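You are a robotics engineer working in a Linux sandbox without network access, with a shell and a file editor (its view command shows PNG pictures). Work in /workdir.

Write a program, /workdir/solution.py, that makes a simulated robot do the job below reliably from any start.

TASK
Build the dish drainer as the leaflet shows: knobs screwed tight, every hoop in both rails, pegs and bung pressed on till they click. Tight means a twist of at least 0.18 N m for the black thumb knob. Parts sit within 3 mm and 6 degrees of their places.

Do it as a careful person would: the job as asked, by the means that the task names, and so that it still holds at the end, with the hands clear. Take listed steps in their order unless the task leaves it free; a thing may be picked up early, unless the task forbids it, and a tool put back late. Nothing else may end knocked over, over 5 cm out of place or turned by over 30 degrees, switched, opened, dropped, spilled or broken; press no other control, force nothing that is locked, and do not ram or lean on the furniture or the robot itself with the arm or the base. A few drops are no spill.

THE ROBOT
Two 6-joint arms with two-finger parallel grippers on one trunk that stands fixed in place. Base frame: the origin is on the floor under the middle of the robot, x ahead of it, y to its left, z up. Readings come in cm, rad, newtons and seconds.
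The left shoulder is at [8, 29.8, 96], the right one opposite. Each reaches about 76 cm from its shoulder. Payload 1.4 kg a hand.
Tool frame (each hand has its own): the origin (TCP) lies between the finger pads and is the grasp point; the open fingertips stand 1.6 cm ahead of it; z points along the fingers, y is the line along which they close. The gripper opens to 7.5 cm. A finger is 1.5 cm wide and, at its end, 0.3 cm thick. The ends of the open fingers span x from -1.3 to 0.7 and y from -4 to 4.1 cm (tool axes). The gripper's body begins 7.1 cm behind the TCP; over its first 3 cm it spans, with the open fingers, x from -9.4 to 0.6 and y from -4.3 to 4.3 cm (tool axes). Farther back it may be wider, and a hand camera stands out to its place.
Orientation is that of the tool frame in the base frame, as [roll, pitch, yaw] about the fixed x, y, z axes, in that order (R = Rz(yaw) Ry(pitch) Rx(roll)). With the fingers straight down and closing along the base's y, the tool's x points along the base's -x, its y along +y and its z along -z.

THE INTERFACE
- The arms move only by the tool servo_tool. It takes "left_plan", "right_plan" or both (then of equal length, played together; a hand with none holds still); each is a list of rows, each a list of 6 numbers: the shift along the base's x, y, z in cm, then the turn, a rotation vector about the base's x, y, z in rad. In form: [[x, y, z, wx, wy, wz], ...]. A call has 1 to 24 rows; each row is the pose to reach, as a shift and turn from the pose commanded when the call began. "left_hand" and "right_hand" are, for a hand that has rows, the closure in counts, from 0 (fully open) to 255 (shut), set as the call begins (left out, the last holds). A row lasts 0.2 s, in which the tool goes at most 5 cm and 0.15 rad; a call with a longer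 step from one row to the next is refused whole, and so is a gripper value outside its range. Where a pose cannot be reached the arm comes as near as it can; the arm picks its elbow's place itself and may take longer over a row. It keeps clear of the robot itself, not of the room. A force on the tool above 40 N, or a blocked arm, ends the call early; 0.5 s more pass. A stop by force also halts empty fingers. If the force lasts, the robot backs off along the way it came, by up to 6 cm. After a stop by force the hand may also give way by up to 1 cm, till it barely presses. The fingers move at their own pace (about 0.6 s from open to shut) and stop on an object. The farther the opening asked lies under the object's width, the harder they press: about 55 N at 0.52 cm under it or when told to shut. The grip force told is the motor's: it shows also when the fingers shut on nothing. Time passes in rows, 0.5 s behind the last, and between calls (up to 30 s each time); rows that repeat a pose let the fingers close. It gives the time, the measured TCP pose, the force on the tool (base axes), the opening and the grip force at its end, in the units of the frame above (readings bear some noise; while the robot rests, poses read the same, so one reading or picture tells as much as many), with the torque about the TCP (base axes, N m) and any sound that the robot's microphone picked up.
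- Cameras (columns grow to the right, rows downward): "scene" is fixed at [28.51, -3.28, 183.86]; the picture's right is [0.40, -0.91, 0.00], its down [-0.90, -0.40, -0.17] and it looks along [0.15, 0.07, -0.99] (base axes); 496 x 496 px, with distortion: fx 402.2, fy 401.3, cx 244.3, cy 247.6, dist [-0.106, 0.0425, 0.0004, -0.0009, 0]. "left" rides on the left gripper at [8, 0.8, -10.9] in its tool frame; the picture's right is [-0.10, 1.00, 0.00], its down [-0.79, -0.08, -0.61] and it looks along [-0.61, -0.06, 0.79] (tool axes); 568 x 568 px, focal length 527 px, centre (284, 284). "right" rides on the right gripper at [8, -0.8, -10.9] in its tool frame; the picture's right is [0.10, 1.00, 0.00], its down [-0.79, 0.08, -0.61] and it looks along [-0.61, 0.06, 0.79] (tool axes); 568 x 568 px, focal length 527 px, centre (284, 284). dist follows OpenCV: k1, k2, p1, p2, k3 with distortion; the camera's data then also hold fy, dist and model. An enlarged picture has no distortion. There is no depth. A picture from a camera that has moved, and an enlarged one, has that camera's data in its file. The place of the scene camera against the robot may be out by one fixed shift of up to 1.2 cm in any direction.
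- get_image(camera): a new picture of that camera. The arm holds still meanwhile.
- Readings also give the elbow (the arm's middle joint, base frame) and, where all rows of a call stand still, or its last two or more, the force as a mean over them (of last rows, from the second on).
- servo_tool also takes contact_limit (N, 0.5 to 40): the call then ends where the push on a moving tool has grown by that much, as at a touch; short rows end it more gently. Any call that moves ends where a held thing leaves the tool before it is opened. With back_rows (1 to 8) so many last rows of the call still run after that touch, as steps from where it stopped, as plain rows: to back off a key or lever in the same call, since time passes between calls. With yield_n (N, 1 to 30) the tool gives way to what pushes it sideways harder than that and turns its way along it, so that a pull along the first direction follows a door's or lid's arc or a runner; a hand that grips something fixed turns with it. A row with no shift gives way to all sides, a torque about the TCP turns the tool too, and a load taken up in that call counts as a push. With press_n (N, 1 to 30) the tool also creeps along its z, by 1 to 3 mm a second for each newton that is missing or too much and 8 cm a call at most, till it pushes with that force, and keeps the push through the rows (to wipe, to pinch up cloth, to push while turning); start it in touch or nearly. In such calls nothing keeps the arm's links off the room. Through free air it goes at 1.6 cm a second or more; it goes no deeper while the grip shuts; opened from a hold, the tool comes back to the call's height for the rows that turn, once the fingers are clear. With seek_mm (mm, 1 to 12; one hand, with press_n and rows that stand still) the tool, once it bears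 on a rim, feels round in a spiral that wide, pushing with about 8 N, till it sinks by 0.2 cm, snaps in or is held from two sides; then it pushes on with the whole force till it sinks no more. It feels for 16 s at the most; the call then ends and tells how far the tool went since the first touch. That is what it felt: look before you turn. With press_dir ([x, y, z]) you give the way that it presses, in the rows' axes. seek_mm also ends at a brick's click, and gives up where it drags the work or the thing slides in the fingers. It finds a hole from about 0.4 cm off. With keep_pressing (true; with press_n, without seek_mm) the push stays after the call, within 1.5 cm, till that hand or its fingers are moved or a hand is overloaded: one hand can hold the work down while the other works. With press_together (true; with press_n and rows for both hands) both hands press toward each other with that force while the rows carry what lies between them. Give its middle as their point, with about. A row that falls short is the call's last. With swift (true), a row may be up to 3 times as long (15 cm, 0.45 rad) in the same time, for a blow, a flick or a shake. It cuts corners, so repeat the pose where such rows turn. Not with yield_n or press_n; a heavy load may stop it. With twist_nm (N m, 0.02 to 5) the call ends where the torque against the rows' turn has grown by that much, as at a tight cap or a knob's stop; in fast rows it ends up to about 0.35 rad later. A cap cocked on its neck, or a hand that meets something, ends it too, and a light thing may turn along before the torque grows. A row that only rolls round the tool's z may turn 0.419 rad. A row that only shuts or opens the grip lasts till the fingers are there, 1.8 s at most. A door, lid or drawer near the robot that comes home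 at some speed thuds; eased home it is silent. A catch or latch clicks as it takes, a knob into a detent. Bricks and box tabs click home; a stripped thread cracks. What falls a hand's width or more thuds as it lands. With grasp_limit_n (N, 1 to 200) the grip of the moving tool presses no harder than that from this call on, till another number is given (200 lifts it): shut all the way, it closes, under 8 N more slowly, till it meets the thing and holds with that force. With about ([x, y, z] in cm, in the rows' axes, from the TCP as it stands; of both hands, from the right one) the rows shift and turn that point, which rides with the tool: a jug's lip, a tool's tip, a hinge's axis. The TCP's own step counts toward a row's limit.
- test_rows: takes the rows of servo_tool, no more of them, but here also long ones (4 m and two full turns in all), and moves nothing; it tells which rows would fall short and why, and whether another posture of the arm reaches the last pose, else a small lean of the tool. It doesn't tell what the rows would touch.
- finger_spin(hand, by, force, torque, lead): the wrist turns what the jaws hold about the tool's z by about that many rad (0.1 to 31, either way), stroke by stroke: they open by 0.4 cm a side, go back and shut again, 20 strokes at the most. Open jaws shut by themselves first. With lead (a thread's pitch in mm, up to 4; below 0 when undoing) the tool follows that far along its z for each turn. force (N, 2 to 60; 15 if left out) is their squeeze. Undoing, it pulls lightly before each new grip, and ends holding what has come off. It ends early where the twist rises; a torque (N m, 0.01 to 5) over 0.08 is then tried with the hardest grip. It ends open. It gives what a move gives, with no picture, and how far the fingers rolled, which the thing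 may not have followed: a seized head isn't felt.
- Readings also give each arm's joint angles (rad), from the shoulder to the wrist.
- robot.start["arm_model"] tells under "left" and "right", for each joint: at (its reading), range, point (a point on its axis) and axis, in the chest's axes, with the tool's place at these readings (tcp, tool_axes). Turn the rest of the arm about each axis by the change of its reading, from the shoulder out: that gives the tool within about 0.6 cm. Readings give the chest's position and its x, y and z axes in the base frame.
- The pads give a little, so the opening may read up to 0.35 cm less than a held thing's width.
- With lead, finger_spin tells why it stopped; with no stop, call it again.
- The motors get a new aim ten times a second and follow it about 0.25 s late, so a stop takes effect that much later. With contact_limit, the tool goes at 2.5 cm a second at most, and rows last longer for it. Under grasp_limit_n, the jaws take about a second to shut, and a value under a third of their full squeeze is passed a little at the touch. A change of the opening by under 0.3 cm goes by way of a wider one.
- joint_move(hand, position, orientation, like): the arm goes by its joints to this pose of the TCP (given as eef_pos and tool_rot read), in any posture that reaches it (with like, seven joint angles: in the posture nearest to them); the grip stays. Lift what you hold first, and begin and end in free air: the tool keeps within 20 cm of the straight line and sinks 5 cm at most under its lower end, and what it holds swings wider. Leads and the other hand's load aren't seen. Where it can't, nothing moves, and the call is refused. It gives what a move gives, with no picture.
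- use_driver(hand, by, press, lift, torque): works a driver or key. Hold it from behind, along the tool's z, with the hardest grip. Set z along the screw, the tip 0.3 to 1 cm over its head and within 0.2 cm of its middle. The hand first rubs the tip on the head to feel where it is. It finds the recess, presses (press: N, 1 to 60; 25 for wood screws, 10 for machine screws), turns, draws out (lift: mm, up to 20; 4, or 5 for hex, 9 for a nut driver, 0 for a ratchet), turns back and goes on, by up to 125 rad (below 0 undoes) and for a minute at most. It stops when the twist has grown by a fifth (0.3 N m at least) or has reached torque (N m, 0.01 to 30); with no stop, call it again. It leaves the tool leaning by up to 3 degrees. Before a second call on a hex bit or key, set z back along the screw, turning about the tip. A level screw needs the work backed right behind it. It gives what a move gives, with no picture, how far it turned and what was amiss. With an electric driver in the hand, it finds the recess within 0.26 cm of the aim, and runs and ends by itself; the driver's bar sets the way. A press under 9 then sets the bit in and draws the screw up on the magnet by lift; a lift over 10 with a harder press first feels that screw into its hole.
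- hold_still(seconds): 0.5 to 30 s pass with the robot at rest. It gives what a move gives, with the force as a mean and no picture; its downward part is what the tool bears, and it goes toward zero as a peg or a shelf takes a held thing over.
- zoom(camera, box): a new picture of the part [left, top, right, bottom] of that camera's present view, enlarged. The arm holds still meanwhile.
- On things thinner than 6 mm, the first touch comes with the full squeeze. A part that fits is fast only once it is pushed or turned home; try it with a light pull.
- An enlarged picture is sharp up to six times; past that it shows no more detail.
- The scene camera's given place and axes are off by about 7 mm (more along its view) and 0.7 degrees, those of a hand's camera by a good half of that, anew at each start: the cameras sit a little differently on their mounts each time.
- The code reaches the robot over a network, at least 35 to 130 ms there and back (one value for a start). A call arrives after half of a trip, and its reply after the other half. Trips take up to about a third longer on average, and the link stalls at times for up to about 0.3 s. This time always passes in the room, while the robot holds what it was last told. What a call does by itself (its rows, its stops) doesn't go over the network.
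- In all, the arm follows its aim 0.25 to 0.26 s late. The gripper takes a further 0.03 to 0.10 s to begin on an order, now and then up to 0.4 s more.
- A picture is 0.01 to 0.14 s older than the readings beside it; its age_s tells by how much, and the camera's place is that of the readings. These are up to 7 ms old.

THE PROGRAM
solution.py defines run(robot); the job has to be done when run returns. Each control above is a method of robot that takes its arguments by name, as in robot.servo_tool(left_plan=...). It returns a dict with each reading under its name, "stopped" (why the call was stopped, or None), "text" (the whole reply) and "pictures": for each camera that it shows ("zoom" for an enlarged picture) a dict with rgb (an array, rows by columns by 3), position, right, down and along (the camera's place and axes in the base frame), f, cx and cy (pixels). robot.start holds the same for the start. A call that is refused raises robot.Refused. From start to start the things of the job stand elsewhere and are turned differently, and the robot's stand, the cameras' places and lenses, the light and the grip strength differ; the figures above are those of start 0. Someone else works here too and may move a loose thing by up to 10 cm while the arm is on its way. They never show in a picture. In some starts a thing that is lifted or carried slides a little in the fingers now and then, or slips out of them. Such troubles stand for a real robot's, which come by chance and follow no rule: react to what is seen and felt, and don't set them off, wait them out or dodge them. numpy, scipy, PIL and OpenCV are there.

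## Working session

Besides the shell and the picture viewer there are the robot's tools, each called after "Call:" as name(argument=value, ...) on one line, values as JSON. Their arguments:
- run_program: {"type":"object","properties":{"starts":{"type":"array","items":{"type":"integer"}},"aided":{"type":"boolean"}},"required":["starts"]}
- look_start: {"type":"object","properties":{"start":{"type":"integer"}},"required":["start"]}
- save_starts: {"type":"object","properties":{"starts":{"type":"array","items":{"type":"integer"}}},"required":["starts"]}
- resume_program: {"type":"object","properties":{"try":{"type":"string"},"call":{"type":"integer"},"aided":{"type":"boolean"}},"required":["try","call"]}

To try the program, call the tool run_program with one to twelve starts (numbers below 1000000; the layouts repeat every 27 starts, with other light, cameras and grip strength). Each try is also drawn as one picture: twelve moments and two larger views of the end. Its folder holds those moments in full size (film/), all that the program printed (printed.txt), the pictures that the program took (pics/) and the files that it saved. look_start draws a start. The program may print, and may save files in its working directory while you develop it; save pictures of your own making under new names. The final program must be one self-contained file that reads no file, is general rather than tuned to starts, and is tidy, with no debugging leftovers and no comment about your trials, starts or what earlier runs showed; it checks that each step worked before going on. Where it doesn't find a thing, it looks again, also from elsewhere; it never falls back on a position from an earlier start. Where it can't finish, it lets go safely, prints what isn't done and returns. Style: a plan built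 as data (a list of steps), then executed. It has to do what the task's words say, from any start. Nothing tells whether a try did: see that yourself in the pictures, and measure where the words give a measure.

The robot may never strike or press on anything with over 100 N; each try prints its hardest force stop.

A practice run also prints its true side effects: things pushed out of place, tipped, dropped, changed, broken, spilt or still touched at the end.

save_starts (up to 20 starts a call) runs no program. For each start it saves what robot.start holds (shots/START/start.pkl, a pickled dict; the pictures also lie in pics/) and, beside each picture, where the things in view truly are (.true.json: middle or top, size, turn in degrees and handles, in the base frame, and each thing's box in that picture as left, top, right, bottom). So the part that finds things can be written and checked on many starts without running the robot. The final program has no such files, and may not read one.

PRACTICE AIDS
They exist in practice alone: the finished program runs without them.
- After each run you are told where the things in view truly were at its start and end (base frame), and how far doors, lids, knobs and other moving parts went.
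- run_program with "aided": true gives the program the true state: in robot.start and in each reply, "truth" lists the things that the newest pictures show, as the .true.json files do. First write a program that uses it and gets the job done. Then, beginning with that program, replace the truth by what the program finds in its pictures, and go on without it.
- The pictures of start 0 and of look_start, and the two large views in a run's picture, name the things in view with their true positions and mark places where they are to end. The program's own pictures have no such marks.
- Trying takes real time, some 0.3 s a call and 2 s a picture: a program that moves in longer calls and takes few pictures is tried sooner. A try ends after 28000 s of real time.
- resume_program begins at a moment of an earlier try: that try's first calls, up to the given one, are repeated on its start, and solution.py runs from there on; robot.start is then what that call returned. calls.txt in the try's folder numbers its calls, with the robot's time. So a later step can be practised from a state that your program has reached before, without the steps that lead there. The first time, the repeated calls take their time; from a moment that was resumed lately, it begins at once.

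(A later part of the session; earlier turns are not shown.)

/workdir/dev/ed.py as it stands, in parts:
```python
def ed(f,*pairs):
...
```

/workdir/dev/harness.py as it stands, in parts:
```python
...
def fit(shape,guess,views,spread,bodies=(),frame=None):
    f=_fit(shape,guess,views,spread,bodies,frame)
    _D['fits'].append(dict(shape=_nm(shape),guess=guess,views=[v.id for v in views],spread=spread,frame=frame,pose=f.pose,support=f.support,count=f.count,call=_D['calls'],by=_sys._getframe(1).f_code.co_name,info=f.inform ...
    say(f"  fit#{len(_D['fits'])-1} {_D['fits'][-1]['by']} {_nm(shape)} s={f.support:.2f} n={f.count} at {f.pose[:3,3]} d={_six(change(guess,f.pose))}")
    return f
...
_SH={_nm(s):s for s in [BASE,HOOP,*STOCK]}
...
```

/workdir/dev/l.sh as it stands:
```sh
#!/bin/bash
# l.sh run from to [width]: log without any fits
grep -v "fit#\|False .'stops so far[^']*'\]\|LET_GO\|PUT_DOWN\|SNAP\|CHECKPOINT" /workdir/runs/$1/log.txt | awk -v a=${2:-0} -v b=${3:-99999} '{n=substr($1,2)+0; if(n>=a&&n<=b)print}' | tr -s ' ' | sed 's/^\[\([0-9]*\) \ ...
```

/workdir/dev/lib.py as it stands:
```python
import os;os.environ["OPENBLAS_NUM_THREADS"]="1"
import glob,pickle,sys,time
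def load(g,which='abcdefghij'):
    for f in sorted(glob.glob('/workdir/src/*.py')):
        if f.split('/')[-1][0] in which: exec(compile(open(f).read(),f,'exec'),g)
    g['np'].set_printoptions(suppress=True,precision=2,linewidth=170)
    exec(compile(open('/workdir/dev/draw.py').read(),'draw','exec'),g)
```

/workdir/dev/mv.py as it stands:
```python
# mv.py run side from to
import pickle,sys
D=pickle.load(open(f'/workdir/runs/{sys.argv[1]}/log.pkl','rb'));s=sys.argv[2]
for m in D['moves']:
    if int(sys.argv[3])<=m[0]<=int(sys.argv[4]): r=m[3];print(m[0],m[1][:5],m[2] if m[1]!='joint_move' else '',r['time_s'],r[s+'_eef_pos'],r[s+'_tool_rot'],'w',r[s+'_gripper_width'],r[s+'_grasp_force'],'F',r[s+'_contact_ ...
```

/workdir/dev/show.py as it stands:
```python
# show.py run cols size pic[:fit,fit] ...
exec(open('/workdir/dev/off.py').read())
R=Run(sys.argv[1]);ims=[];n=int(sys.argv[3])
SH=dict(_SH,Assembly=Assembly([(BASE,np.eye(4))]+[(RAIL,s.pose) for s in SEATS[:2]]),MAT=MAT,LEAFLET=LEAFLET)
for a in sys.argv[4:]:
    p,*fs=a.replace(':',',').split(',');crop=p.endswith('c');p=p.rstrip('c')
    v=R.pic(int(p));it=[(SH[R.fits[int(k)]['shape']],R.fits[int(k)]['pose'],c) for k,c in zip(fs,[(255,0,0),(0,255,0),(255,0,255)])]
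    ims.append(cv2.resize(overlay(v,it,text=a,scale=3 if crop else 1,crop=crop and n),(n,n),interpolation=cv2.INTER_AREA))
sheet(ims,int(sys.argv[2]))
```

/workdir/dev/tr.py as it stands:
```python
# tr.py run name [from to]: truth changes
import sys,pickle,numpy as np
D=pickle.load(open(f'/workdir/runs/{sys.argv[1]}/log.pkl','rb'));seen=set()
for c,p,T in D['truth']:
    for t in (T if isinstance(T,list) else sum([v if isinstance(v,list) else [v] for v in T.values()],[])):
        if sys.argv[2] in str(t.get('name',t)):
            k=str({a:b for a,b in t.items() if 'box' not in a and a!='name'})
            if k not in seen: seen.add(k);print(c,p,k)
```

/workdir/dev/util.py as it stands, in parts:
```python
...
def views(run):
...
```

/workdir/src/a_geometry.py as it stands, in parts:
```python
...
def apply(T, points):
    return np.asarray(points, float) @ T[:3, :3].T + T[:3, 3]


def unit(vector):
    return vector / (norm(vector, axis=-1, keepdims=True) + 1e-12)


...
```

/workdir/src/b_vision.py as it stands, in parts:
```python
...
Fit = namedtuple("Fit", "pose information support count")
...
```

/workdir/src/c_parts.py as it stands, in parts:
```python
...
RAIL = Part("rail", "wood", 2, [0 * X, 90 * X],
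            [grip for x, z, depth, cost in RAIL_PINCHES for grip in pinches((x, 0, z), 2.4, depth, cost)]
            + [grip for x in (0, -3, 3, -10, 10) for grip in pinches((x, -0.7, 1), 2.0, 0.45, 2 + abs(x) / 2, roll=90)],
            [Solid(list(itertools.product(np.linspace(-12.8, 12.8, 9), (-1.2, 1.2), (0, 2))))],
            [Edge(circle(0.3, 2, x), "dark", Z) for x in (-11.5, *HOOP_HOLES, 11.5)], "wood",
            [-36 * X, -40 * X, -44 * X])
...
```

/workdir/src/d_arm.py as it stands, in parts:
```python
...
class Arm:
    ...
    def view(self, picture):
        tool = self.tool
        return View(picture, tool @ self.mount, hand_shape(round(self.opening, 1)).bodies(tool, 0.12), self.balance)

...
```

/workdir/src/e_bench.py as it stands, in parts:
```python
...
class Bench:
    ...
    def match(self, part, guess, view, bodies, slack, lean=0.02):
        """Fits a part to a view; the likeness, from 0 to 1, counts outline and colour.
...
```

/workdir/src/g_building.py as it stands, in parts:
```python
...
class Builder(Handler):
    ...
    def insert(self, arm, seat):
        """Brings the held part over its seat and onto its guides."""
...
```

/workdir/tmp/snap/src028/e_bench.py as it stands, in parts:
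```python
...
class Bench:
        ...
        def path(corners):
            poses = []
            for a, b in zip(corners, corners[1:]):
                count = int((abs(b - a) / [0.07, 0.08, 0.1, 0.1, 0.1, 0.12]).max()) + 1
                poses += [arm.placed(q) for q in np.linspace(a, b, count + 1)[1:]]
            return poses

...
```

View /workdir/tmp/a.png

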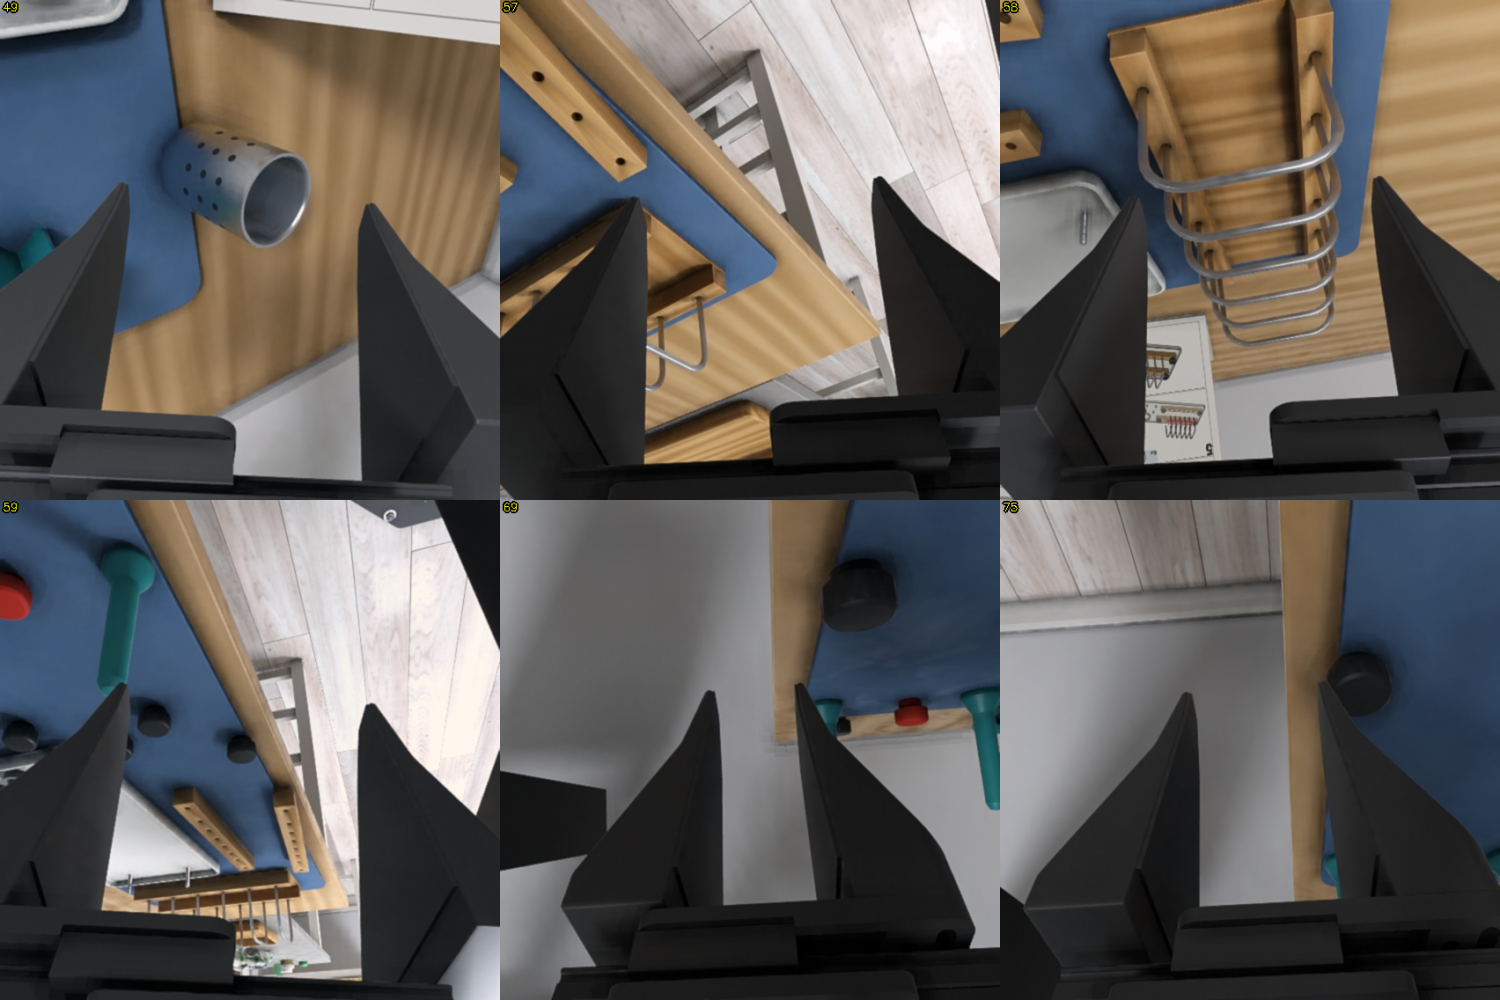

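```bash
cd /workdir && sh dev/l.sh 034_start112 100 400 170 | grep -i "rail\|TROUBLE\|=====" | head -50; for r in 034_start89 034_start117; do grep -n "TROUBLE" runs/$r/log.txt | cut -c1-200; done
```

```text
145 p50 EXAMINE rail@[38.78 9.6 74.25] T1
149 p51 EXAMINE rail@[30.13 13.74 74.37] T2
187 p71 ===== bring the base within reach
187 p71 EXAMINE rail@[39.07 9.31 74.38] T1
189 p72 SET_ASIDE rail@[39.09 9.36 74.22] T0 
189 p72 GRASP rail@[39.09 9.36 74.22] T0 move(left c=2.8 g=0.25 z0=[0.01 -0.13 -0.99] to [43.5 52.51 73.66] x1=[-0.99 0. -0.13])
203 p75 EXAMINE rail@[30.17 13.53 74.28] T0
206 p76 SET_ASIDE rail@[30.33 13.49 74.22] T0 
206 p76 GRASP rail@[30.33 13.49 74.22] T0 move(left c=3.0 g=0.25 z0=[0.03 -0.13 -0.99] to [43.5 58.51 73.66] x1=[-0.99 0. -0.13])
258 p85 ===== mount rail 1
258 p85 EXAMINE rail@[43.29 52.62 73.75] T0
265 p87 GRASP rail@[43.38 52.47 73.36] T0 move(left c=3.1 g=0.25 z0=[0.13 0. -0.99] to [43.19 7.93 74.98] x1=[0.06 0.99 -0.13])
287 p93 INSPECT rail@[43.93 7.86 75.32] T1 v117
287 p93 ===== mount rail 2
287 p93 EXAMINE rail@[43.35 58.63 73.85] T0
293 p95 SET_ASIDE rail@[43.25 60.68 75.65] T89 
297 p96 EXAMINE rail@[43.25 60.68 75.65] T89
303 p98 GRASP rail@[43.43 58.58 73.38] T1 move(left c=3.1 g=0.50 z0=[0.26 -0.01 -0.97] to [33.12 8.58 74.98] x1=[0.05 0.96 -0.26])
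306 p99 TROUBLE in grasp the rail has moved
310 p100 EXAMINE rail@[43.43 58.58 73.38] T1
317 p102 GRASP rail@[46.66 50.94 73.53] T1 move(left c=3.0 g=0.25 z0=[0.13 -0.03 -0.99] to [33.17 8.57 74.98] x1=[0.06 0.99 -0.13])
339 p108 INSPECT rail@[34.04 8.17 75.14] T1 v132
339 p108 ===== mount knob 1
1505:[303 p89 661s] TROUBLE in grasp the right arm was stopped: stopped in row 1 (right hand): the force on the tool passed its limit at 40 N (the readings are from after the stop); the commanded pose
3005:[1048 p254 2192s] TROUBLE in grasp the right arm was stopped: stopped in row 4 (right hand): the force on the tool passed its limit at 40 N (the readings are from after the stop); the commanded p
```

```bash
cd /workdir && cat dev/off.py dev/harness.py | head -220; cat dev/draw.py | head -80
```

```text
# offline: b=offline('012_start9',130)
import sys;sys.path.insert(0,'/workdir/dev')
from lib import *
load(globals())
import base64,pickle as _pk
_h=open('/workdir/dev/harness.py').read()
_D={}
exec(_h[_h.index('def _nm'):_h.index('def fit(')]);exec(_h[_h.index('_SH='):_h.index('def checkpoint')]);exec(_h[_h.index('def restore'):_h.index('_run=run')])
def offline(name,n):
    R=Run(name);rd=[m[3] for m in R.D['moves'] if m[0]<=n][-1]
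    class Rob:
        start=rd
        class Refused(Exception): pass
    b=restore(globals().get('Builder',Handler),Rob(),base64.b64encode(open(f'{R.dir}/cp_{n}.pkl','rb').read()))
    return b,R
def plot(b,extra=(),path='/workdir/tmp/a.png'):
    im=np.full((420,780,3),255,np.uint8);px=lambda P:np.c_[390-P[:,1]*6,(85-P[:,0])*6].astype(np.int32)
    def poly(P,c,t=1): cv2.polylines(im,[cv2.convexHull(px(P))],True,c,t)
    poly(b.mat.points,(255,150,100))
    for s in b.furniture.values(): poly(s.points,(150,150,150))
    for t in b.things:
        for s in t.shape.solids: poly(apply(t.pose,s.points),(0,0,0))
    for P in extra: poly(P,(0,0,255))
    cv2.imwrite(path,im)

# ================= DEV HARNESS
import pickle as _pk, sys as _sys, time as _time, traceback as _tb
np.set_printoptions(suppress=True,precision=2,linewidth=200)
_D=dict(views=[],fits=[],calls=0,pics=0,log=open('log.txt','w'),moves=[],t=0)
def say(*a): print(f"[{_D['calls']} p{_D['pics']-1} {_D['t']:.0f}s]",*a,file=_D['log'],flush=True)
def _six(v): return np.asarray(v)*[1,1,1,57.3,57.3,57.3]
_call=Link.call
class _Over(Exception): pass
_T0=_time.time()
def _c(self,name,**k):
    if _time.time()-_T0>globals().get('LIMIT',5000): raise _Over()
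    try: r=_call(self,name,**k)
    except Trouble as e: say('REFUSED',e);raise
    if name=='joint_move' and (r['time_s']-_D['t']>1.6 or norm(np.subtract(k['position'],r[k['hand']+'_eef_pos']))>.25): say('JM',r['time_s']-_D['t'],np.subtract(r[k['hand']+'_eef_pos'],k['position']))
    _D['calls']+=1;_D['t']=r.get('time_s',_D['t'])
    for p in r.get('pictures',{}).values(): p['n']=_D['pics'];p['cam']=k.get('camera');_D['pics']+=1
    if r.get('truth') and r.get('pictures'): _D.setdefault('truth',[]).append((_D['calls'],_D['pics']-1,r['truth']))
    L=[l for l in r['text'].split('\n') if l and not l.startswith(('left_','right_','chest','time_s','stops so far')) and 'allow a turn' not in l]
    if r['stopped'] or L and name not in('get_image','zoom'): say('REPLY',name,bool(r['stopped']),L)
    if 'left_eef_pos' in r: _D['moves'].append((_D['calls'],name,{a:b for a,b in k.items() if 'plan' not in a},{a:b for a,b in r.items() if a not in('pictures','text','truth')}))
    return r
Link.call=_c
_vinit=View.__init__
def _v(self,picture,camera,hidden_by=(),balance=1.):
    _vinit(self,picture,camera,hidden_by,balance);self.id=len(_D['views'])
    if 'n' not in picture: return
    _D['views'].append(dict({a:b for a,b in picture.items() if a!='rgb'},camera=camera,balance=balance,hidden=[(s.points if len(s.points)<60 else s.points[::3],T,m) for s,T,m in hidden_by]))
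View.__init__=_v
_fit=fit
def _nm(shape): return getattr(shape,'name',None) or next((k for k,v in globals().items() if v is shape),type(shape).__name__)
def fit(shape,guess,views,spread,bodies=(),frame=None):
    f=_fit(shape,guess,views,spread,bodies,frame)
    _D['fits'].append(dict(shape=_nm(shape),guess=guess,views=[v.id for v in views],spread=spread,frame=frame,pose=f.pose,support=f.support,count=f.count,call=_D['calls'],by=_sys._getframe(1).f_code.co_name,info=f.information))
    say(f"  fit#{len(_D['fits'])-1} {_D['fits'][-1]['by']} {_nm(shape)} s={f.support:.2f} n={f.count} at {f.pose[:3,3]} d={_six(change(guess,f.pose))}")
    return f
def _dump(): _pk.dump({k:_D[k] for k in _D if k!='log'},open('log.pkl','wb'))
def _fmt(a):
    if isinstance(a,Thing): return f"{_nm(a.shape)}@{a.pose[:3,3]} T{angle(a.pose[:3,2],Z)/DEG:.0f}"
    if isinstance(a,Arm): return a.side
    if isinstance(a,View): return f"v{a.id}"
    if isinstance(a,np.ndarray): return str(a[:3,3]) if a.shape==(4,4) else str(a) if a.size<7 else ''
    if isinstance(a,Move): return f"move({a.arm.side} c={a.cost:.1f} g={a.grip.cost:.2f} z0={(a.start@a.grip.tool)[:3,2]} to {a.end[:3,3]} x1={(a.end@a.grip.tool)[:3,0]})"
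    if isinstance(a,(str,int,float)): return f"{a:.2f}" if isinstance(a,float) else str(a)
    return getattr(a,'name','')
def _wrap(cls,n):
    f=getattr(cls,n)
    def g(self,*a,**k):
        say(n.upper(),*map(_fmt,a))
        try: r=f(self,*a,**k)
        except Trouble as e:
            if not hasattr(e,'said'): e.said=1;say('TROUBLE in',n,e)
            raise
        if isinstance(r,np.ndarray): say('  ->',_six(r))
        elif isinstance(r,(float,bool,np.bool_)) and not(n=='examine' and r): say('  ->',_fmt(r) or r)
        return r
    setattr(cls,n,g)
for _n in 'survey examine grasp put_down let_go set_aside pull_base check_place recover inspect tighten stow regrip snap'.split(): _wrap(Builder,_n)
def _around(n):
    f=getattr(Builder,n)
    def g(self,arm,seat,*a,**k):
        if n=='enter': say('   ready',self.standoff(arm,seat).ravel())
        r=f(self,arm,seat,*a,**k)
        say('  ',n,r if n=='enter' else '',self.standoff(arm,seat).ravel(),'hold',_six(change(inv(arm.grip.tool),arm.hold)),'F',arm.read('contact_force'),arm.read('torque')[2],self.link.heard);return r
    setattr(Builder,n,g)
for _n in('sight','enter'): _around(_n)
_aud=Builder.audit
def _au(self,view,*but):
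    was={t:t.sure for t in self.things};r=_aud(self,view,*but)
    for t in was:
        if was[t]!=t.sure: say('AUDIT','sure' if t.sure else 'GONE',_fmt(t))
    return r
Builder.audit=_au
_att=Builder.attempt
def _a(self,step):
    say('=====',step.name);r=_att(self,step)
    if self.all_of(STAND) and not globals().get('MOCK'): checkpoint(self,step.name);_dump()
    elif not r and self.all_of(STAND): checkpoint(self);__import__('os').rename(f"cp_{_D['calls']}.pkl",'end.pkl')
    return r
Builder.attempt=_a
_play=Arm.play
def _p(self,*a,**k):
    r=_play(self,*a,**k)
    if _sys._getframe(1).f_code.co_name in('tighten','screw'): say('   turn',k,r,'M',self.read('torque'),'F',self.read('contact_force'),'lag',_six(change(self.order,self.reading))[5].round(1),'j6',self.read('joint angles')[6])
    return r
Arm.play=_p
_SH={_nm(s):s for s in [BASE,HOOP,*STOCK]}
def checkpoint(b,name=''):
    s={k:v for k,v in b.__dict__.items() if k not in('refuted','at_work','link','arms','things','base','stand','furniture','mat','whole_scene')}
    w=b.whole_scene;th=lambda t:dict(t.__dict__,shape=_nm(t.shape))
    st={k:v for k,v in b.link.robot.start.items() if k!='pictures'};st['pictures']={c:dict(p,rgb=p['rgb'].shape) for c,p in b.link.robot.start['pictures'].items()}
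    _pk.dump(dict(s=s,start=st,arms=[{k:v for k,v in a.__dict__.items() if k in('order','given_mount','errors','balance','waiting_yaw')} for a in b.arms],things=[th(t) for t in b.things],furn={k:v.points for k,v in b.furniture.items()},mat=b.mat.points,whole=(w.f,w.centre,w.raw.shape,w.camera),calls=_D['calls']),open(f"cp_{_D['calls']}.pkl",'wb'));say('CHECKPOINT',_D['calls'],name)
def restore(cls,robot,data):
    import base64;c=_pk.loads(base64.b64decode(data));now=robot.start;st=c['start']
    for p in st['pictures'].values(): p['rgb']=np.zeros(p['rgb'],np.uint8)
    class R:
        start=st
        def __getattr__(s,n): return getattr(robot,n)
    b=cls(R());b.link.readings=now;b.__dict__.update(c['s']);b.things=[];_D['calls']=c['calls']
    if 'left_eef_pos' not in now: b.link.call('hold_still',seconds=.5)
    for a,d in zip(b.arms,c['arms']): a.__dict__.update(d)
    for d in c['things']: t=Thing(None,None);t.sure=True;t.__dict__.update(d,shape=_SH[d['shape']]);b.things.append(t)
    b.mat_yaw=b.mat_yaw or 0.;b.base=b.things[0];b.stand=b.all_of(STAND)[0];b.furniture={k:Solid(v) for k,v in c['furn'].items()};b.mat=Solid(c['mat']);f,ce,sh,cam=c['whole']
    b.whole_scene=View(dict(rgb=np.zeros(sh,np.uint8),f=f,cx=ce[0]+.5,cy=ce[1]+.5),cam)
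    return b
_run=run
def run(robot):
    global _T0;t=_T0=_time.time()
    try: _run(robot)
    except Exception: _tb.print_exc(file=_sys.stdout)
    finally: print('calls',_D['calls'],'pics',_D['pics'],'sim',_D['t'],'real',round(_time.time()-t),'cpu',round(_time.process_time()));_dump()
def overlay(view,items,bodies=(),scale=1,crop=False,text=''):
    im=cv2.resize(np.clip(view.rgb,0,255).astype(np.uint8),None,fx=scale,fy=scale,interpolation=cv2.INTER_CUBIC);U=[]
    for shape,T,col in items:
        P,N,c=shape.visible_edges(T,view,bodies);u=(view.project(P)+.5)*scale-.5;U.append(u)
        for a in u: cv2.circle(im,tuple(int(round(x*16)) for x in a),12,col,-1,cv2.LINE_AA,4)
    U=np.vstack(U) if U else []
    if crop and len(U):
        c=(U.min(0)+U.max(0))/2;r=int(min((U.max(0)-U.min(0)).max()*.6+12,im.shape[0]/2));c=np.clip(c,r,im.shape[0]-r).astype(int)
        im=im[c[1]-r:c[1]+r,c[0]-r:c[0]+r]
    if crop: im=cv2.resize(im,(crop,crop),interpolation=cv2.INTER_AREA)
    im=np.ascontiguousarray(im)
    if text: cv2.putText(im,text,(3,12),0,.42,(0,0,0),3);cv2.putText(im,text,(3,12),0,.42,(255,255,0),1)
    return im
def sheet(ims,cols,path='/workdir/tmp/a.png'):
    ims=list(ims)
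    while len(ims)%cols: ims.append(ims[0]*0)
    cv2.imwrite(path,np.vstack([np.hstack(ims[i:i+cols]) for i in range(0,len(ims),cols)])[...,::-1])
class Run:
    balance=1.
    def __init__(s,name):
        s.dir=sorted(glob.glob(f'/workdir/runs/{name}'))[-1];s.D=pickle.load(open(s.dir+'/log.pkl','rb'))
        s.files=sorted([f for f in glob.glob(s.dir+'/pics/*.png') if not f.split('/')[-1].startswith('000_')],key=lambda f:int(f.split('/')[-1].split('_')[0]))
        s.views=s.D['views'];s.fits=s.D['fits']
    def view(s,k):
        v=s.views[k]
        return View(dict(v,rgb=cv2.imread(s.files[v['n']])[...,::-1]),v['camera'],[(Solid(p),T,m) for p,T,m in v['hidden']],v.get('balance',s.balance))
    def pic(s,n): return s.view(max(k for k,v in enumerate(s.views) if v['n']==n))
def six(v): return np.asarray(v)*[1,1,1,57.3,57.3,57.3]
```

```bash
cd /workdir && python dev/tr.py 034_start112 rail | awk 'NR>2' | cut -c1-140| head -20; python dev/show.py 034_start112 3 450 94 95 97 98 99 101; sh dev/l.sh 034_start89 290 312 200; python dev/mv.py 034_start89 right 292 306;  sh dev/l.sh 034_start117 1035 1056 200; python dev/mv.py 034_start117 right 1040 1050
```

```text
200 75 {'centre': [42.5, 54.3, 78.3], 'size': [25.6, 2.4, 2.0], 'yaw': -1.0, 'tilt': 1, 'foot_top_z': [77.1, 79.5]}
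206 76 {'centre': [42.2, 54.2, 75.0], 'size': [25.6, 2.4, 2.0], 'yaw': -1.0, 'tilt': 0, 'foot_top_z': [74.0, 76.0]}
217 79 {'centre': [42.3, 60.4, 78.1], 'size': [25.6, 2.4, 2.0], 'yaw': 0.0, 'tilt': 1, 'foot_top_z': [76.9, 79.3]}
224 80 {'centre': [42.3, 60.3, 75.0], 'size': [25.6, 2.4, 2.0], 'yaw': 0.0, 'tilt': 0, 'foot_top_z': [74.0, 76.0]}
276 90 {'centre': [41.6, 9.7, 82.5], 'size': [25.6, 2.4, 2.0], 'yaw': -93.0, 'tilt': 1, 'foot_top_z': [81.2, 83.7]}
278 91 {'centre': [42.1, 9.9, 80.8], 'size': [25.6, 2.4, 2.0], 'yaw': -93.0, 'tilt': 1, 'foot_top_z': [79.6, 82.0]}
284 92 {'centre': [42.3, 9.6, 76.6], 'size': [25.6, 2.4, 2.0], 'yaw': -93.0, 'tilt': 0, 'foot_top_z': [75.5, 77.7]}
287 93 {'centre': [42.3, 9.6, 76.3], 'size': [25.6, 2.4, 2.0], 'yaw': -94.0, 'tilt': 0, 'foot_top_z': [75.3, 77.3]}
306 99 {'centre': [45.8, 52.6, 75.0], 'size': [25.6, 2.4, 2.0], 'yaw': -5.0, 'tilt': 0, 'foot_top_z': [74.0, 76.0]}
328 105 {'centre': [31.6, 10.6, 82.6], 'size': [25.6, 2.4, 2.0], 'yaw': -92.0, 'tilt': 1, 'foot_top_z': [81.4, 83.9]}
330 106 {'centre': [32.2, 10.4, 80.7], 'size': [25.6, 2.4, 2.0], 'yaw': -93.0, 'tilt': 1, 'foot_top_z': [79.5, 81.8]}
336 107 {'centre': [32.3, 10.3, 76.5], 'size': [25.6, 2.4, 2.0], 'yaw': -94.0, 'tilt': 1, 'foot_top_z': [75.4, 77.6]}
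339 108 {'centre': [32.3, 10.3, 76.3], 'size': [25.6, 2.4, 2.0], 'yaw': -94.0, 'tilt': 0, 'foot_top_z': [75.3, 77.3]}
400 123 {'centre': [32.3, 10.3, 76.3], 'size': [25.6, 2.4, 2.0], 'yaw': -93.0, 'tilt': 0, 'foot_top_z': [75.3, 77.3]}
400 123 {'centre': [42.2, 9.7, 76.3], 'size': [25.6, 2.4, 2.0], 'yaw': -93.0, 'tilt': 0, 'foot_top_z': [75.3, 77.3]}
412 125 {'centre': [32.5, 10.3, 76.3], 'size': [25.6, 2.4, 2.0], 'yaw': -94.0, 'tilt': 0, 'foot_top_z': [75.3, 77.3]}
412 125 {'centre': [42.5, 9.5, 76.3], 'size': [25.6, 2.4, 2.0], 'yaw': -94.0, 'tilt': 0, 'foot_top_z': [75.3, 77.3]}
418 126 {'centre': [32.5, 10.2, 76.3], 'size': [25.6, 2.4, 2.0], 'yaw': -94.0, 'tilt': 0, 'foot_top_z': [75.3, 77.3]}
424 127 {'centre': [32.4, 10.3, 76.3], 'size': [25.6, 2.4, 2.0], 'yaw': -94.0, 'tilt': 0, 'foot_top_z': [75.3, 77.3]}
435 129 {'centre': [42.4, 9.6, 76.3], 'size': [25.6, 2.4, 2.0], 'yaw': -94.0, 'tilt': 0, 'foot_top_z': [75.3, 77.3]}
296 p87 GRASP knob@[32.8 -25.46 73.41] T21 move(right c=4.3 g=0.00 z0=[0.35 0.06 -0.93] to [39.5 -0.25 74.23] x1=[-1. -0.01 -0.])
303 p89 REPLY servo_tool True ['stopped in row 1 (right hand): the force on the tool passed its limit at 40 N (the readings are from after the stop)']
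303 p89 TROUBLE in grasp the right arm was stopped: stopped in row 1 (right hand): the force on the tool passed its limit at 40 N (the readings are from after the stop)
303 p89 RECOVER
306 p89 CHECK_PLACE BASE@[39.5 -1.25 73.61] T0
309 p90 EXAMINE knob@[33.05 -25.49 73.11] T20
312 p91 GRASP knob@[32.34 -25.12 73.03] T0 move(right c=5.1 g=0.75 z0=[0.39 0.01 -0.92] to [39.12 -0.24 74.23] x1=[-0.92 -0.01 -0.38])
292 servo {} 638.2 [28.41, -20.76, 82.79] [3.077, 0.156, 2.019] w 7.46 0.0 F [-0.5, -0.5, 3.3]  
294 servo {} 644.4 [34.63, -23.92, 85.5] [2.852, -0.288, -1.496] w 7.46 0.1 F [-5.8, -3.3, 0.3]  
295 servo {} 645.9 [34.97, -23.92, 83.03] [2.775, -0.253, -1.34] w 7.46 0.0 F [-5.5, -3.2, 1.1]  
297 servo {'right_hand': 95} 651.6 [35.04, -23.91, 83.02] [2.775, -0.253, -1.34] w 4.67 0.1 F [-1.8, -0.8, 0.7]  
298 servo {} 655.2 [30.98, -23.37, 80.17] [-2.931, 0.245, -2.133] w 4.67 0.1 F [4.0, 2.5, -1.3]  
300 servo {} 658.7 [31.83, -24.1, 75.97] [-2.918, 0.25, -2.096] w 4.67 0.0 F [0.5, 2.3, 3.0]  
302 servo {} 660.0 [31.76, -24.1, 75.83] [-2.92, 0.194, -2.134] w 4.64 0.0 F [-6.2, -1.3, 21.8]  
303 servo {'right_hand': 255} 660.8 [31.82, -24.03, 75.76] [-2.916, 0.2, -2.143] w 3.36 0.0 F [2.9, 2.1, 0.1]  STOP
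304 joint  661.6 [31.85, -24.05, 75.77] [-2.916, 0.2, -2.143] w 3.36 0.1 F [0.1, 0.3, 0.7]  
305 servo {} 663.2 [31.48, -23.56, 78.01] [-2.915, 0.208, -2.133] w 3.36 0.1 F [1.1, -1.0, -4.6]  
306 servo {} 664.6 [30.99, -23.07, 80.23] [-2.915, 0.211, -2.124] w 3.36 0.1 F [0.1, -1.2, -4.0]  
1035 p251 REPLY servo_tool True ['the right tool went since the first touch: [0.03, 0.01, -0.56]', 'heard: snap', 'stopped in row 5 (right hand): it sank and bears again, or is held from two sides']
1035 p251 -> True
1035 p251 enter True [0.03 0.02 -0.06] hold [-0.14 -0.02 0.11 0.07 -0.72 -0.01] F [-0.6 0.4 5.5] 0.0 snap
1039 p252 INSPECT peg@[34.59 -7.72 77.61] T0 v276
1039 p252 -> [0.01 -0. 0.05 0.14 -0.22 0.]
1039 p252 ===== mount peg 3
1039 p252 EXAMINE peg@[64.76 -28.59 73.81] T2
1043 p253 GRASP peg@[64.5 -28.55 74.25] T0 move(right c=13.8 g=5.50 z0=[0.12 -0.23 -0.97] to [33.96 -13.26 75.05] x1=[-0.42 0.87 0.26])
1048 p254 REPLY servo_tool True ['stopped in row 4 (right hand): the force on the tool passed its limit at 40 N (the readings are from after the stop)']
1048 p254 TROUBLE in grasp the right arm was stopped: stopped in row 4 (right hand): the force on the tool passed its limit at 40 N (the readings are from after the stop)
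1048 p254 RECOVER
1048 p254 CHECK_PLACE BASE@[41.01 2.75 74.43] T0
1049 p254 JM 0.8999999999996362 [0.26 0.07 0.29]
1052 p255 EXAMINE peg@[64.9 -28.5 74.26] T0
1040 servo {'right_hand': 0} 2171.7 [32.82, -6.24, 87.63] [-3.11, 0.204, -1.942] w 7.48 0.0 F [-0.6, -0.8, -3.3]  
1041 servo {} 2177.3 [50.6, -25.39, 88.59] [3.074, 0.536, 2.862] w 7.48 0.1 F [-0.8, -0.2, 2.9]  
1042 servo {} 2178.5 [50.85, -25.35, 88.65] [3.068, 0.544, 2.861] w 7.48 0.0 F [-1.2, 0.2, 3.1]  
1044 servo {'right_hand': 135} 2180.3 [50.84, -25.32, 88.64] [3.073, 0.546, 2.862] w 3.57 0.1 F [-1.3, -1.0, 2.0]  
1045 servo {} 2186.3 [56.7, -29.2, 100.02] [-2.765, 0.009, -1.995] w 3.57 0.0 F [-3.4, -1.3, -0.7]  
1046 servo {} 2189.8 [64.95, -28.15, 85.64] [-2.951, -0.337, -1.196] w 3.62 0.9 F [-11.4, -1.4, 6.3]  
1048 servo {} 2192.4 [65.81, -28.28, 84.34] [-2.93, -0.358, -1.237] w 3.7 0.0 F [9.0, 2.6, -1.3]  STOP
1049 servo {'right_hand': 0} 2193.8 [65.46, -28.28, 84.21] [-2.946, -0.353, -1.227] w 7.51 0.2 F [14.2, 2.7, -2.3]  
1050 joint  2194.7 [65.72, -28.21, 84.5] [-2.931, -0.355, -1.232] w 7.51 0.1 F [1.1, 0.2, 1.7]  
```

View /workdir/tmp/a.png

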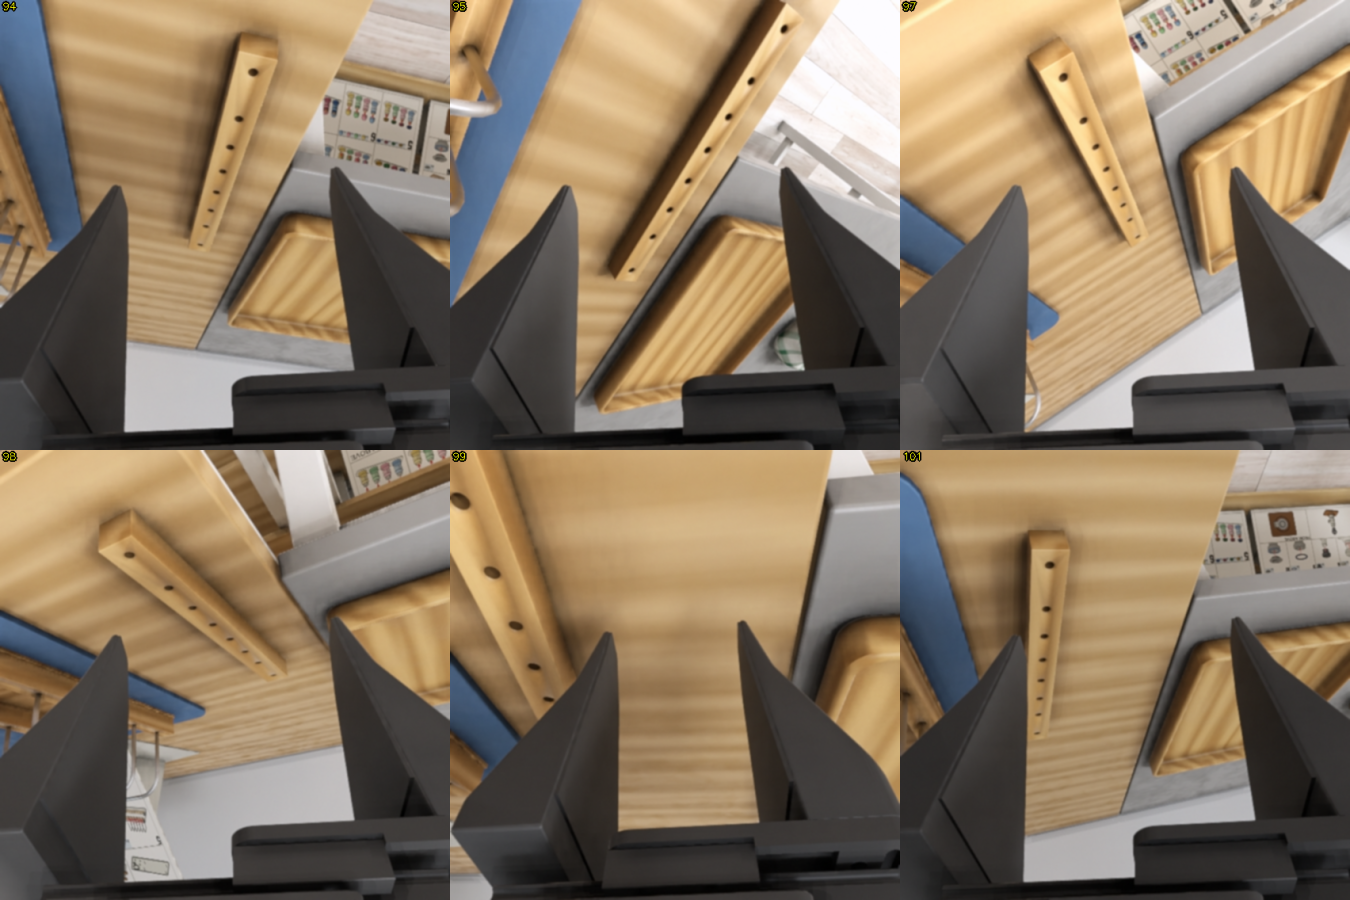

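```bash
cd /workdir && grep "p9[45] " runs/034_start112/log.txt | grep "fit#" | awk '{print $2,$4,$5,$6,$7,$8,$9,$10,$11,$12,$13}' | sort -k1,1 -k5,5r | awk '{c[$1]++; if(c[$1]<=9)print}'; python dev/show.py 034_start89 4 400 86 87 88 89; cp tmp/a.png tmp/b.png; python dev/show.py 034_start117 4 400 253 254 256 257; python - <<'E'
import cv2,numpy as np
cv2.imwrite('/workdir/tmp/a.png',np.vstack([cv2.imread('/workdir/tmp/b.png'),cv2.imread('/workdir/tmp/a.png')]))
E
sh dev/l.sh 034_start117 1052 1100 170 | head -20
```

```text
p94 fit#1672 match rail s=0.58 n=193 at [43.32 58.8 73.57] d=[-0.04
p94 fit#1673 match rail s=0.58 n=193 at [43.33 58.73 73.55] d=[
p94 fit#1686 match rail s=0.58 n=193 at [43.5 58.82 73.42] d=[
p94 fit#1687 match rail s=0.58 n=193 at [43.48 58.82 73.44] d=[
p94 fit#1688 match rail s=0.58 n=193 at [43.35 58.81 73.54] d=[
p94 fit#1689 match rail s=0.58 n=193 at [43.33 58.81 73.56] d=[
p94 fit#1690 match rail s=0.58 n=193 at [43.34 58.8 73.55] d=[
p94 fit#1691 match rail s=0.58 n=193 at [43.41 58.81 73.49] d=[
p94 fit#1676 match rail s=0.57 n=193 at [43.34 58.8 73.55] d=[-0.02
p95 fit#1748 match rail s=0.58 n=193 at [43.43 58.83 73.47] d=[-0.03
p95 fit#1751 match rail s=0.58 n=193 at [43.46 58.83 73.45] d=[-0.01
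p95 fit#1754 match rail s=0.58 n=193 at [43.43 58.83 73.47] d=[-0.03
p95 fit#1757 match rail s=0.58 n=193 at [43.43 58.83 73.48] d=[-0.03
p95 fit#1760 match rail s=0.58 n=193 at [43.45 58.84 73.46] d=[-0.01
p95 fit#1778 match rail s=0.58 n=193 at [43.42 58.82 73.48] d=[-0.04
p95 fit#1715 match rail s=0.55 n=219 at [43.25 60.66 75.64] d=[-0.04
p95 fit#1729 match rail s=0.55 n=218 at [43.25 60.66 75.67] d=[-0.
p95 fit#1741 match rail s=0.55 n=218 at [43.26 60.69 75.66] d=[-0.02
1052 p255 EXAMINE peg@[64.9 -28.5 74.26] T0
1057 p257 SET_ASIDE peg@[66.1 -29.16 75.28] T96 
1057 p257 GRASP peg@[66.1 -29.16 75.28] T96 move(right c=12.8 g=9.25 z0=[0.56 -0.13 -0.82] to [40.78 -25.48 75.95] x1=[-0.22 0.81 -0.54])
1070 p260 -> True
1070 p260 EXAMINE peg@[40.61 -25.4 75.9] T95
1076 p262 SET_ASIDE peg@[40.13 -25.57 75.95] T95 
1076 p262 GRASP peg@[40.13 -25.57 75.95] T95 move(right c=7.3 g=4.25 z0=[-0.13 0.44 -0.89] to [42. -30. 74.43] x1=[-0.27 -0.27 -0.92])
1091 p265 -> True
1091 p265 EXAMINE peg@[41.95 -29.96 74.54] T0
1094 p266 GRASP peg@[42.02 -29.87 74.36] T0 move(right c=2.6 g=0.00 z0=[0. 0. -1.] to [33.91 -13.45 75.05] x1=[-1. 0.08 -0.])
```

View /workdir/tmp/a.png

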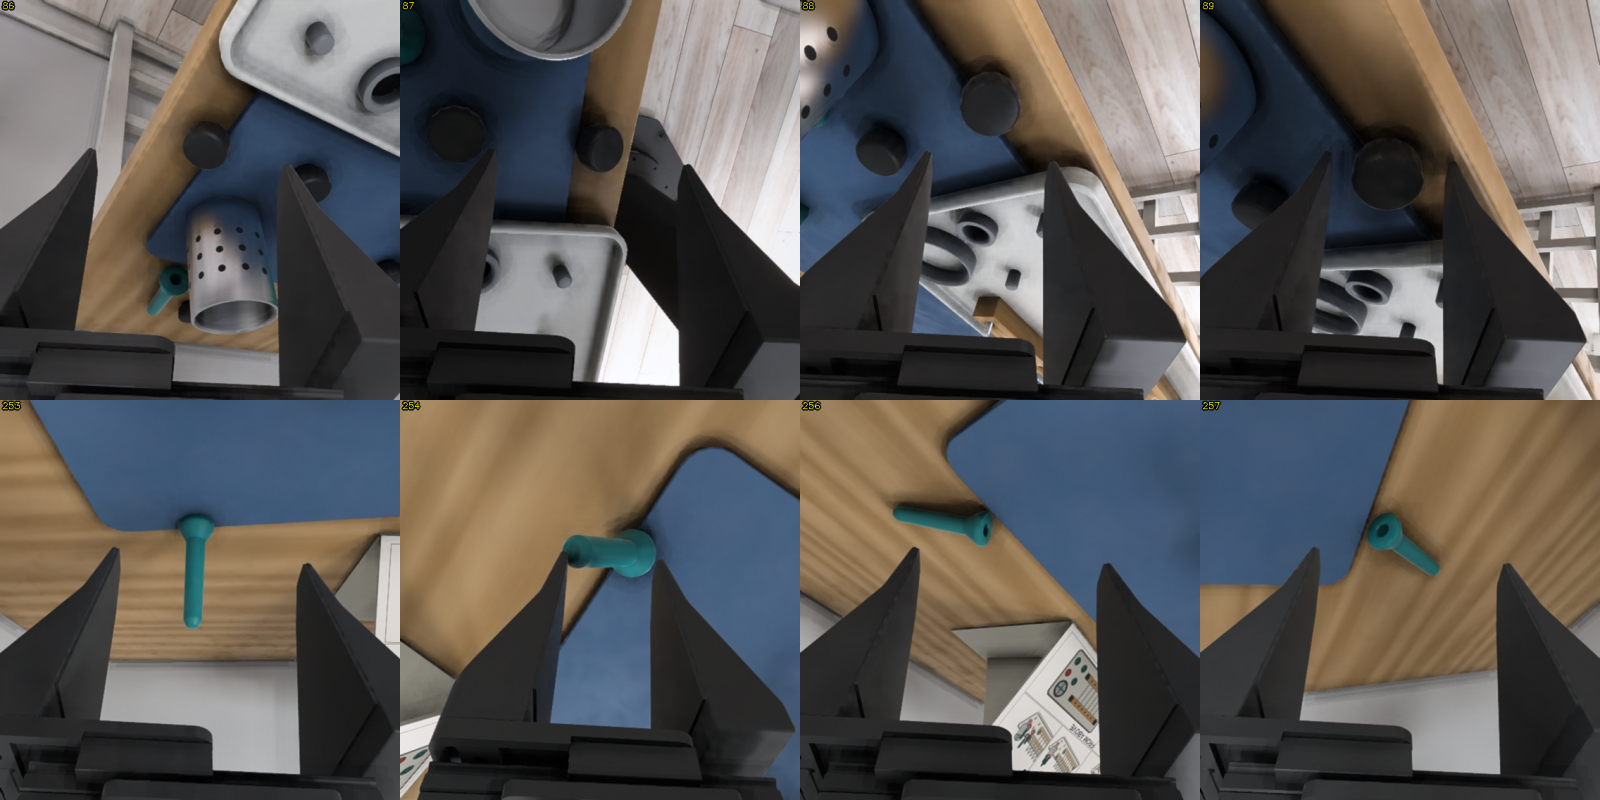

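```bash
cd /workdir && cat > tmp/r1.py <<'E'
import sys;sys.path.insert(0,'/workdir/dev')
from off import *
R=Run('034_start56')
rows={}
for f in R.fits:
    if f['shape']=='rail' and f['by']=='match':
        n=R.views[f['views'][0]]['n'];m=apply(f['pose'],RAIL.middle)
        key=(round(m[0]/4)*4,round(m[1]/14)*14,'up' if f['pose'][2,2]>.8 else 'side')
        d=rows.setdefault(key,{});d[n]=max(d.get(n,0),f['support'])
for k,d in sorted(rows.items()):
    if max(d.values())>.55: print(k,{n:round(s,2) for n,s in sorted(d.items()) if s>.4 and n<63})
E
python tmp/r1.py | sed 's/np.float64//g'; python dev/show.py 034_start56 4 400 35 36 37 38 39 40 41 42
```

```text
(36, -28, 'side') {27: (0.81), 39: (0.77), 52: (0.57), 59: (0.65), 62: (0.77)}
(36, -14, 'side') {27: (0.79), 28: (0.82), 39: (0.78), 51: (0.69), 52: (0.63), 59: (0.6), 60: (0.75), 61: (0.59), 62: (0.8)}
(36, 28, 'side') {55: (0.72), 56: (0.81), 57: (0.74)}
(36, 42, 'side') {30: (0.59), 36: (0.66), 55: (0.66), 56: (0.45)}
```

View /workdir/tmp/a.png

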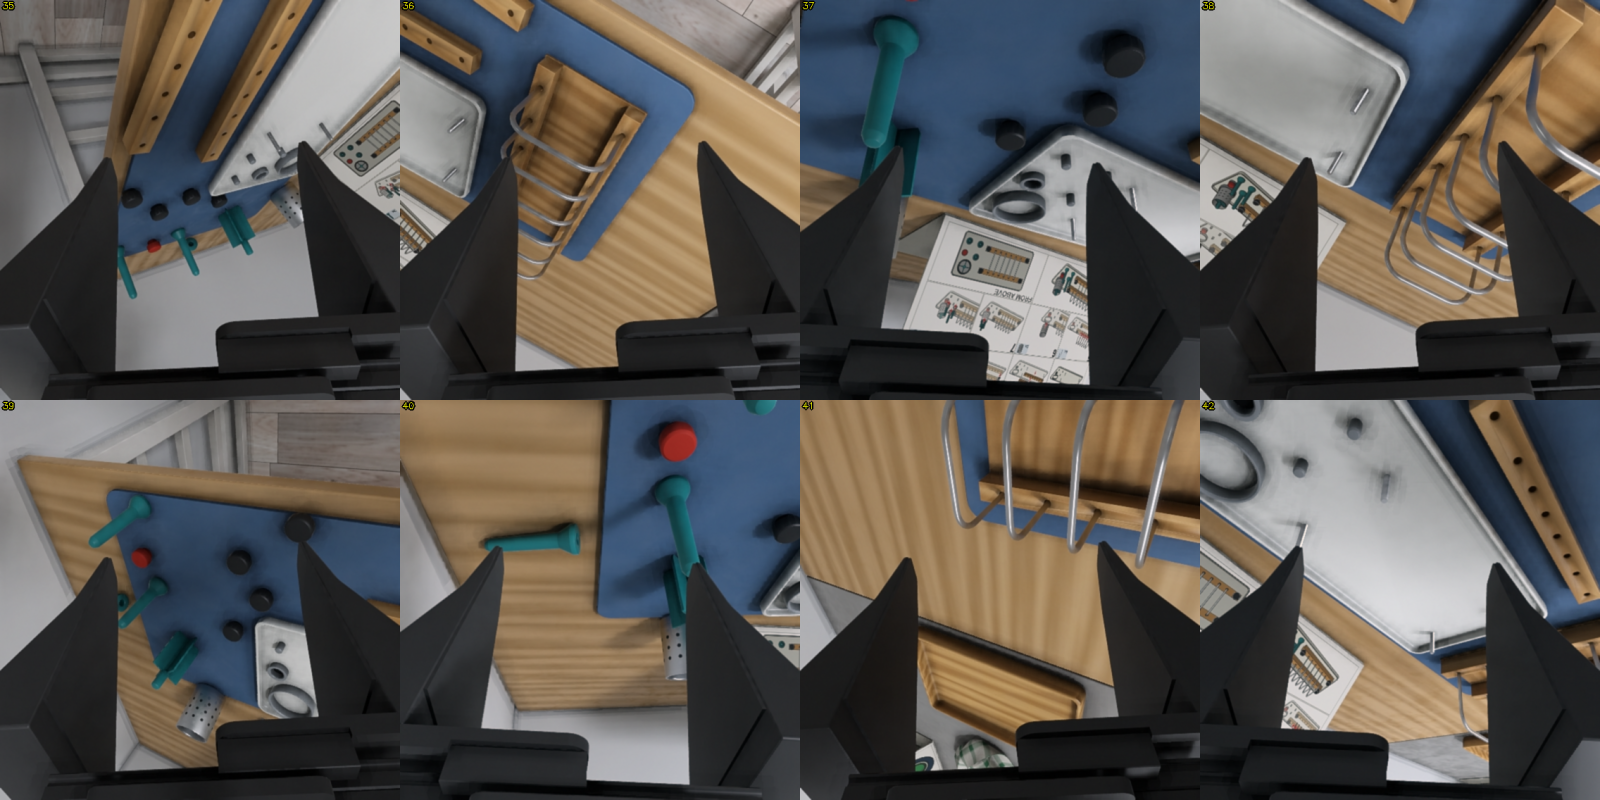

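```bash
cd /workdir && cat dev/ed.py | head -30; python - <<'E'
import sys;sys.path.insert(0,'dev')
from ed import ed
ed('b','Fit = namedtuple("Fit", "pose information support count")','Fit = namedtuple("Fit", "pose information support count lengthwise")',
'return x[best], information[best], match[best].max(1).mean()','return x[best], information[best], match[best].max(1)',
'''    is the share of the expected edges that the pictures confirm.
''','''    is the share of the expected edges that the pictures confirm; lengthwise is that
    share of the edges that run across the shape's x axis.
''',
'return Fit(guess, np.zeros((6, 6)), 0.0, len(gains))','return Fit(guess, np.zeros((6, 6)), 0.0, len(gains), 0.0)',
'''        gains = gains * spread
''','''        across = (unit(gains[:, :3]) @ frame[:3, :3].T @ T[:3, 0]) ** 2
        gains = gains * spread
''',
'x, information, support = settle','x, information, confirmed = settle',
'''    return Fit(T, information / np.outer(spread, spread), support, len(gains))
''','''    lengthwise = (confirmed @ across + 2 * confirmed.mean()) / (across.sum() + 2)
    return Fit(T, information / np.outer(spread, spread), confirmed.mean(), len(gains), lengthwise)
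''')
E
cat > tmp/r2.py <<'E'
import sys;sys.path.insert(0,'/workdir/dev')
from off import *
import collections
out=collections.defaultdict(list)
for name in sys.argv[1:]:
    R=Run(name);best={}
    for f in R.fits:
        if f['by']=='match' and f['support']>.5:
            P=_SH[f['shape']];m=apply(f['pose'],P.middle)
            key=(f['shape'],f['views'][0],round(m[0]/5),round(m[1]/(20 if P is RAIL else 5)),f['pose'][2,2]>.8 if P is RAIL else None)
            if key not in best or f['support']>best[key]['support']: best[key]=f
    vs={}
    for key,f in sorted(best.items(),key=lambda e:e[0][1]):
        P=_SH[f['shape']]
        if P is not RAIL and f['support']<.85*P.usual_likeness: continue
        if key[1] not in vs: vs={key[1]:R.view(key[1])}
        g=fit(P,f['pose'],[vs[key[1]]],np.full(6,1e-3))
        out[key[0],key[4]].append((g.support,g.lengthwise))
        if P is RAIL and not key[4] and g.support>.55: print(name,R.views[key[1]]['n'],apply(f['pose'],P.middle).round(0),round(g.support,2),round(g.lengthwise,2),g.count)
for k,v in out.items():
    v=np.array(v);print(k,len(v),'support',np.percentile(v[:,0],[5,50]).round(2),'lengthwise-support',np.percentile(v[:,1]-v[:,0],[0,5,50,95]).round(2))
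E
python tmp/r2.py 034_start56 034_start112 034_start111 033_start56 034_start89
```

```text
def ed(f,*pairs):
    import glob
    p=glob.glob(f'/workdir/src/{f}_*.py')[0] if len(f)==1 else '/workdir/'+f;s=open(p).read()
    for a,b in zip(pairs[::2],pairs[1::2]):
        if isinstance(a,tuple):
            i=s.index(a[0]);j=s.index(a[1],i+1) if a[1] else len(s);s=s[:i]+b+s[j:]
        else:
            assert s.count(a)==1,(s.count(a),a);s=s.replace(a,b)
    open(p,'w').write(s)Traceback (most recent call last):
  File "/workdir/tmp/r2.py", line 9, in <module>
    P=_SH[f['shape']];m=apply(f['pose'],P.middle)
      ^^^
NameError: name '_SH' is not defined
```

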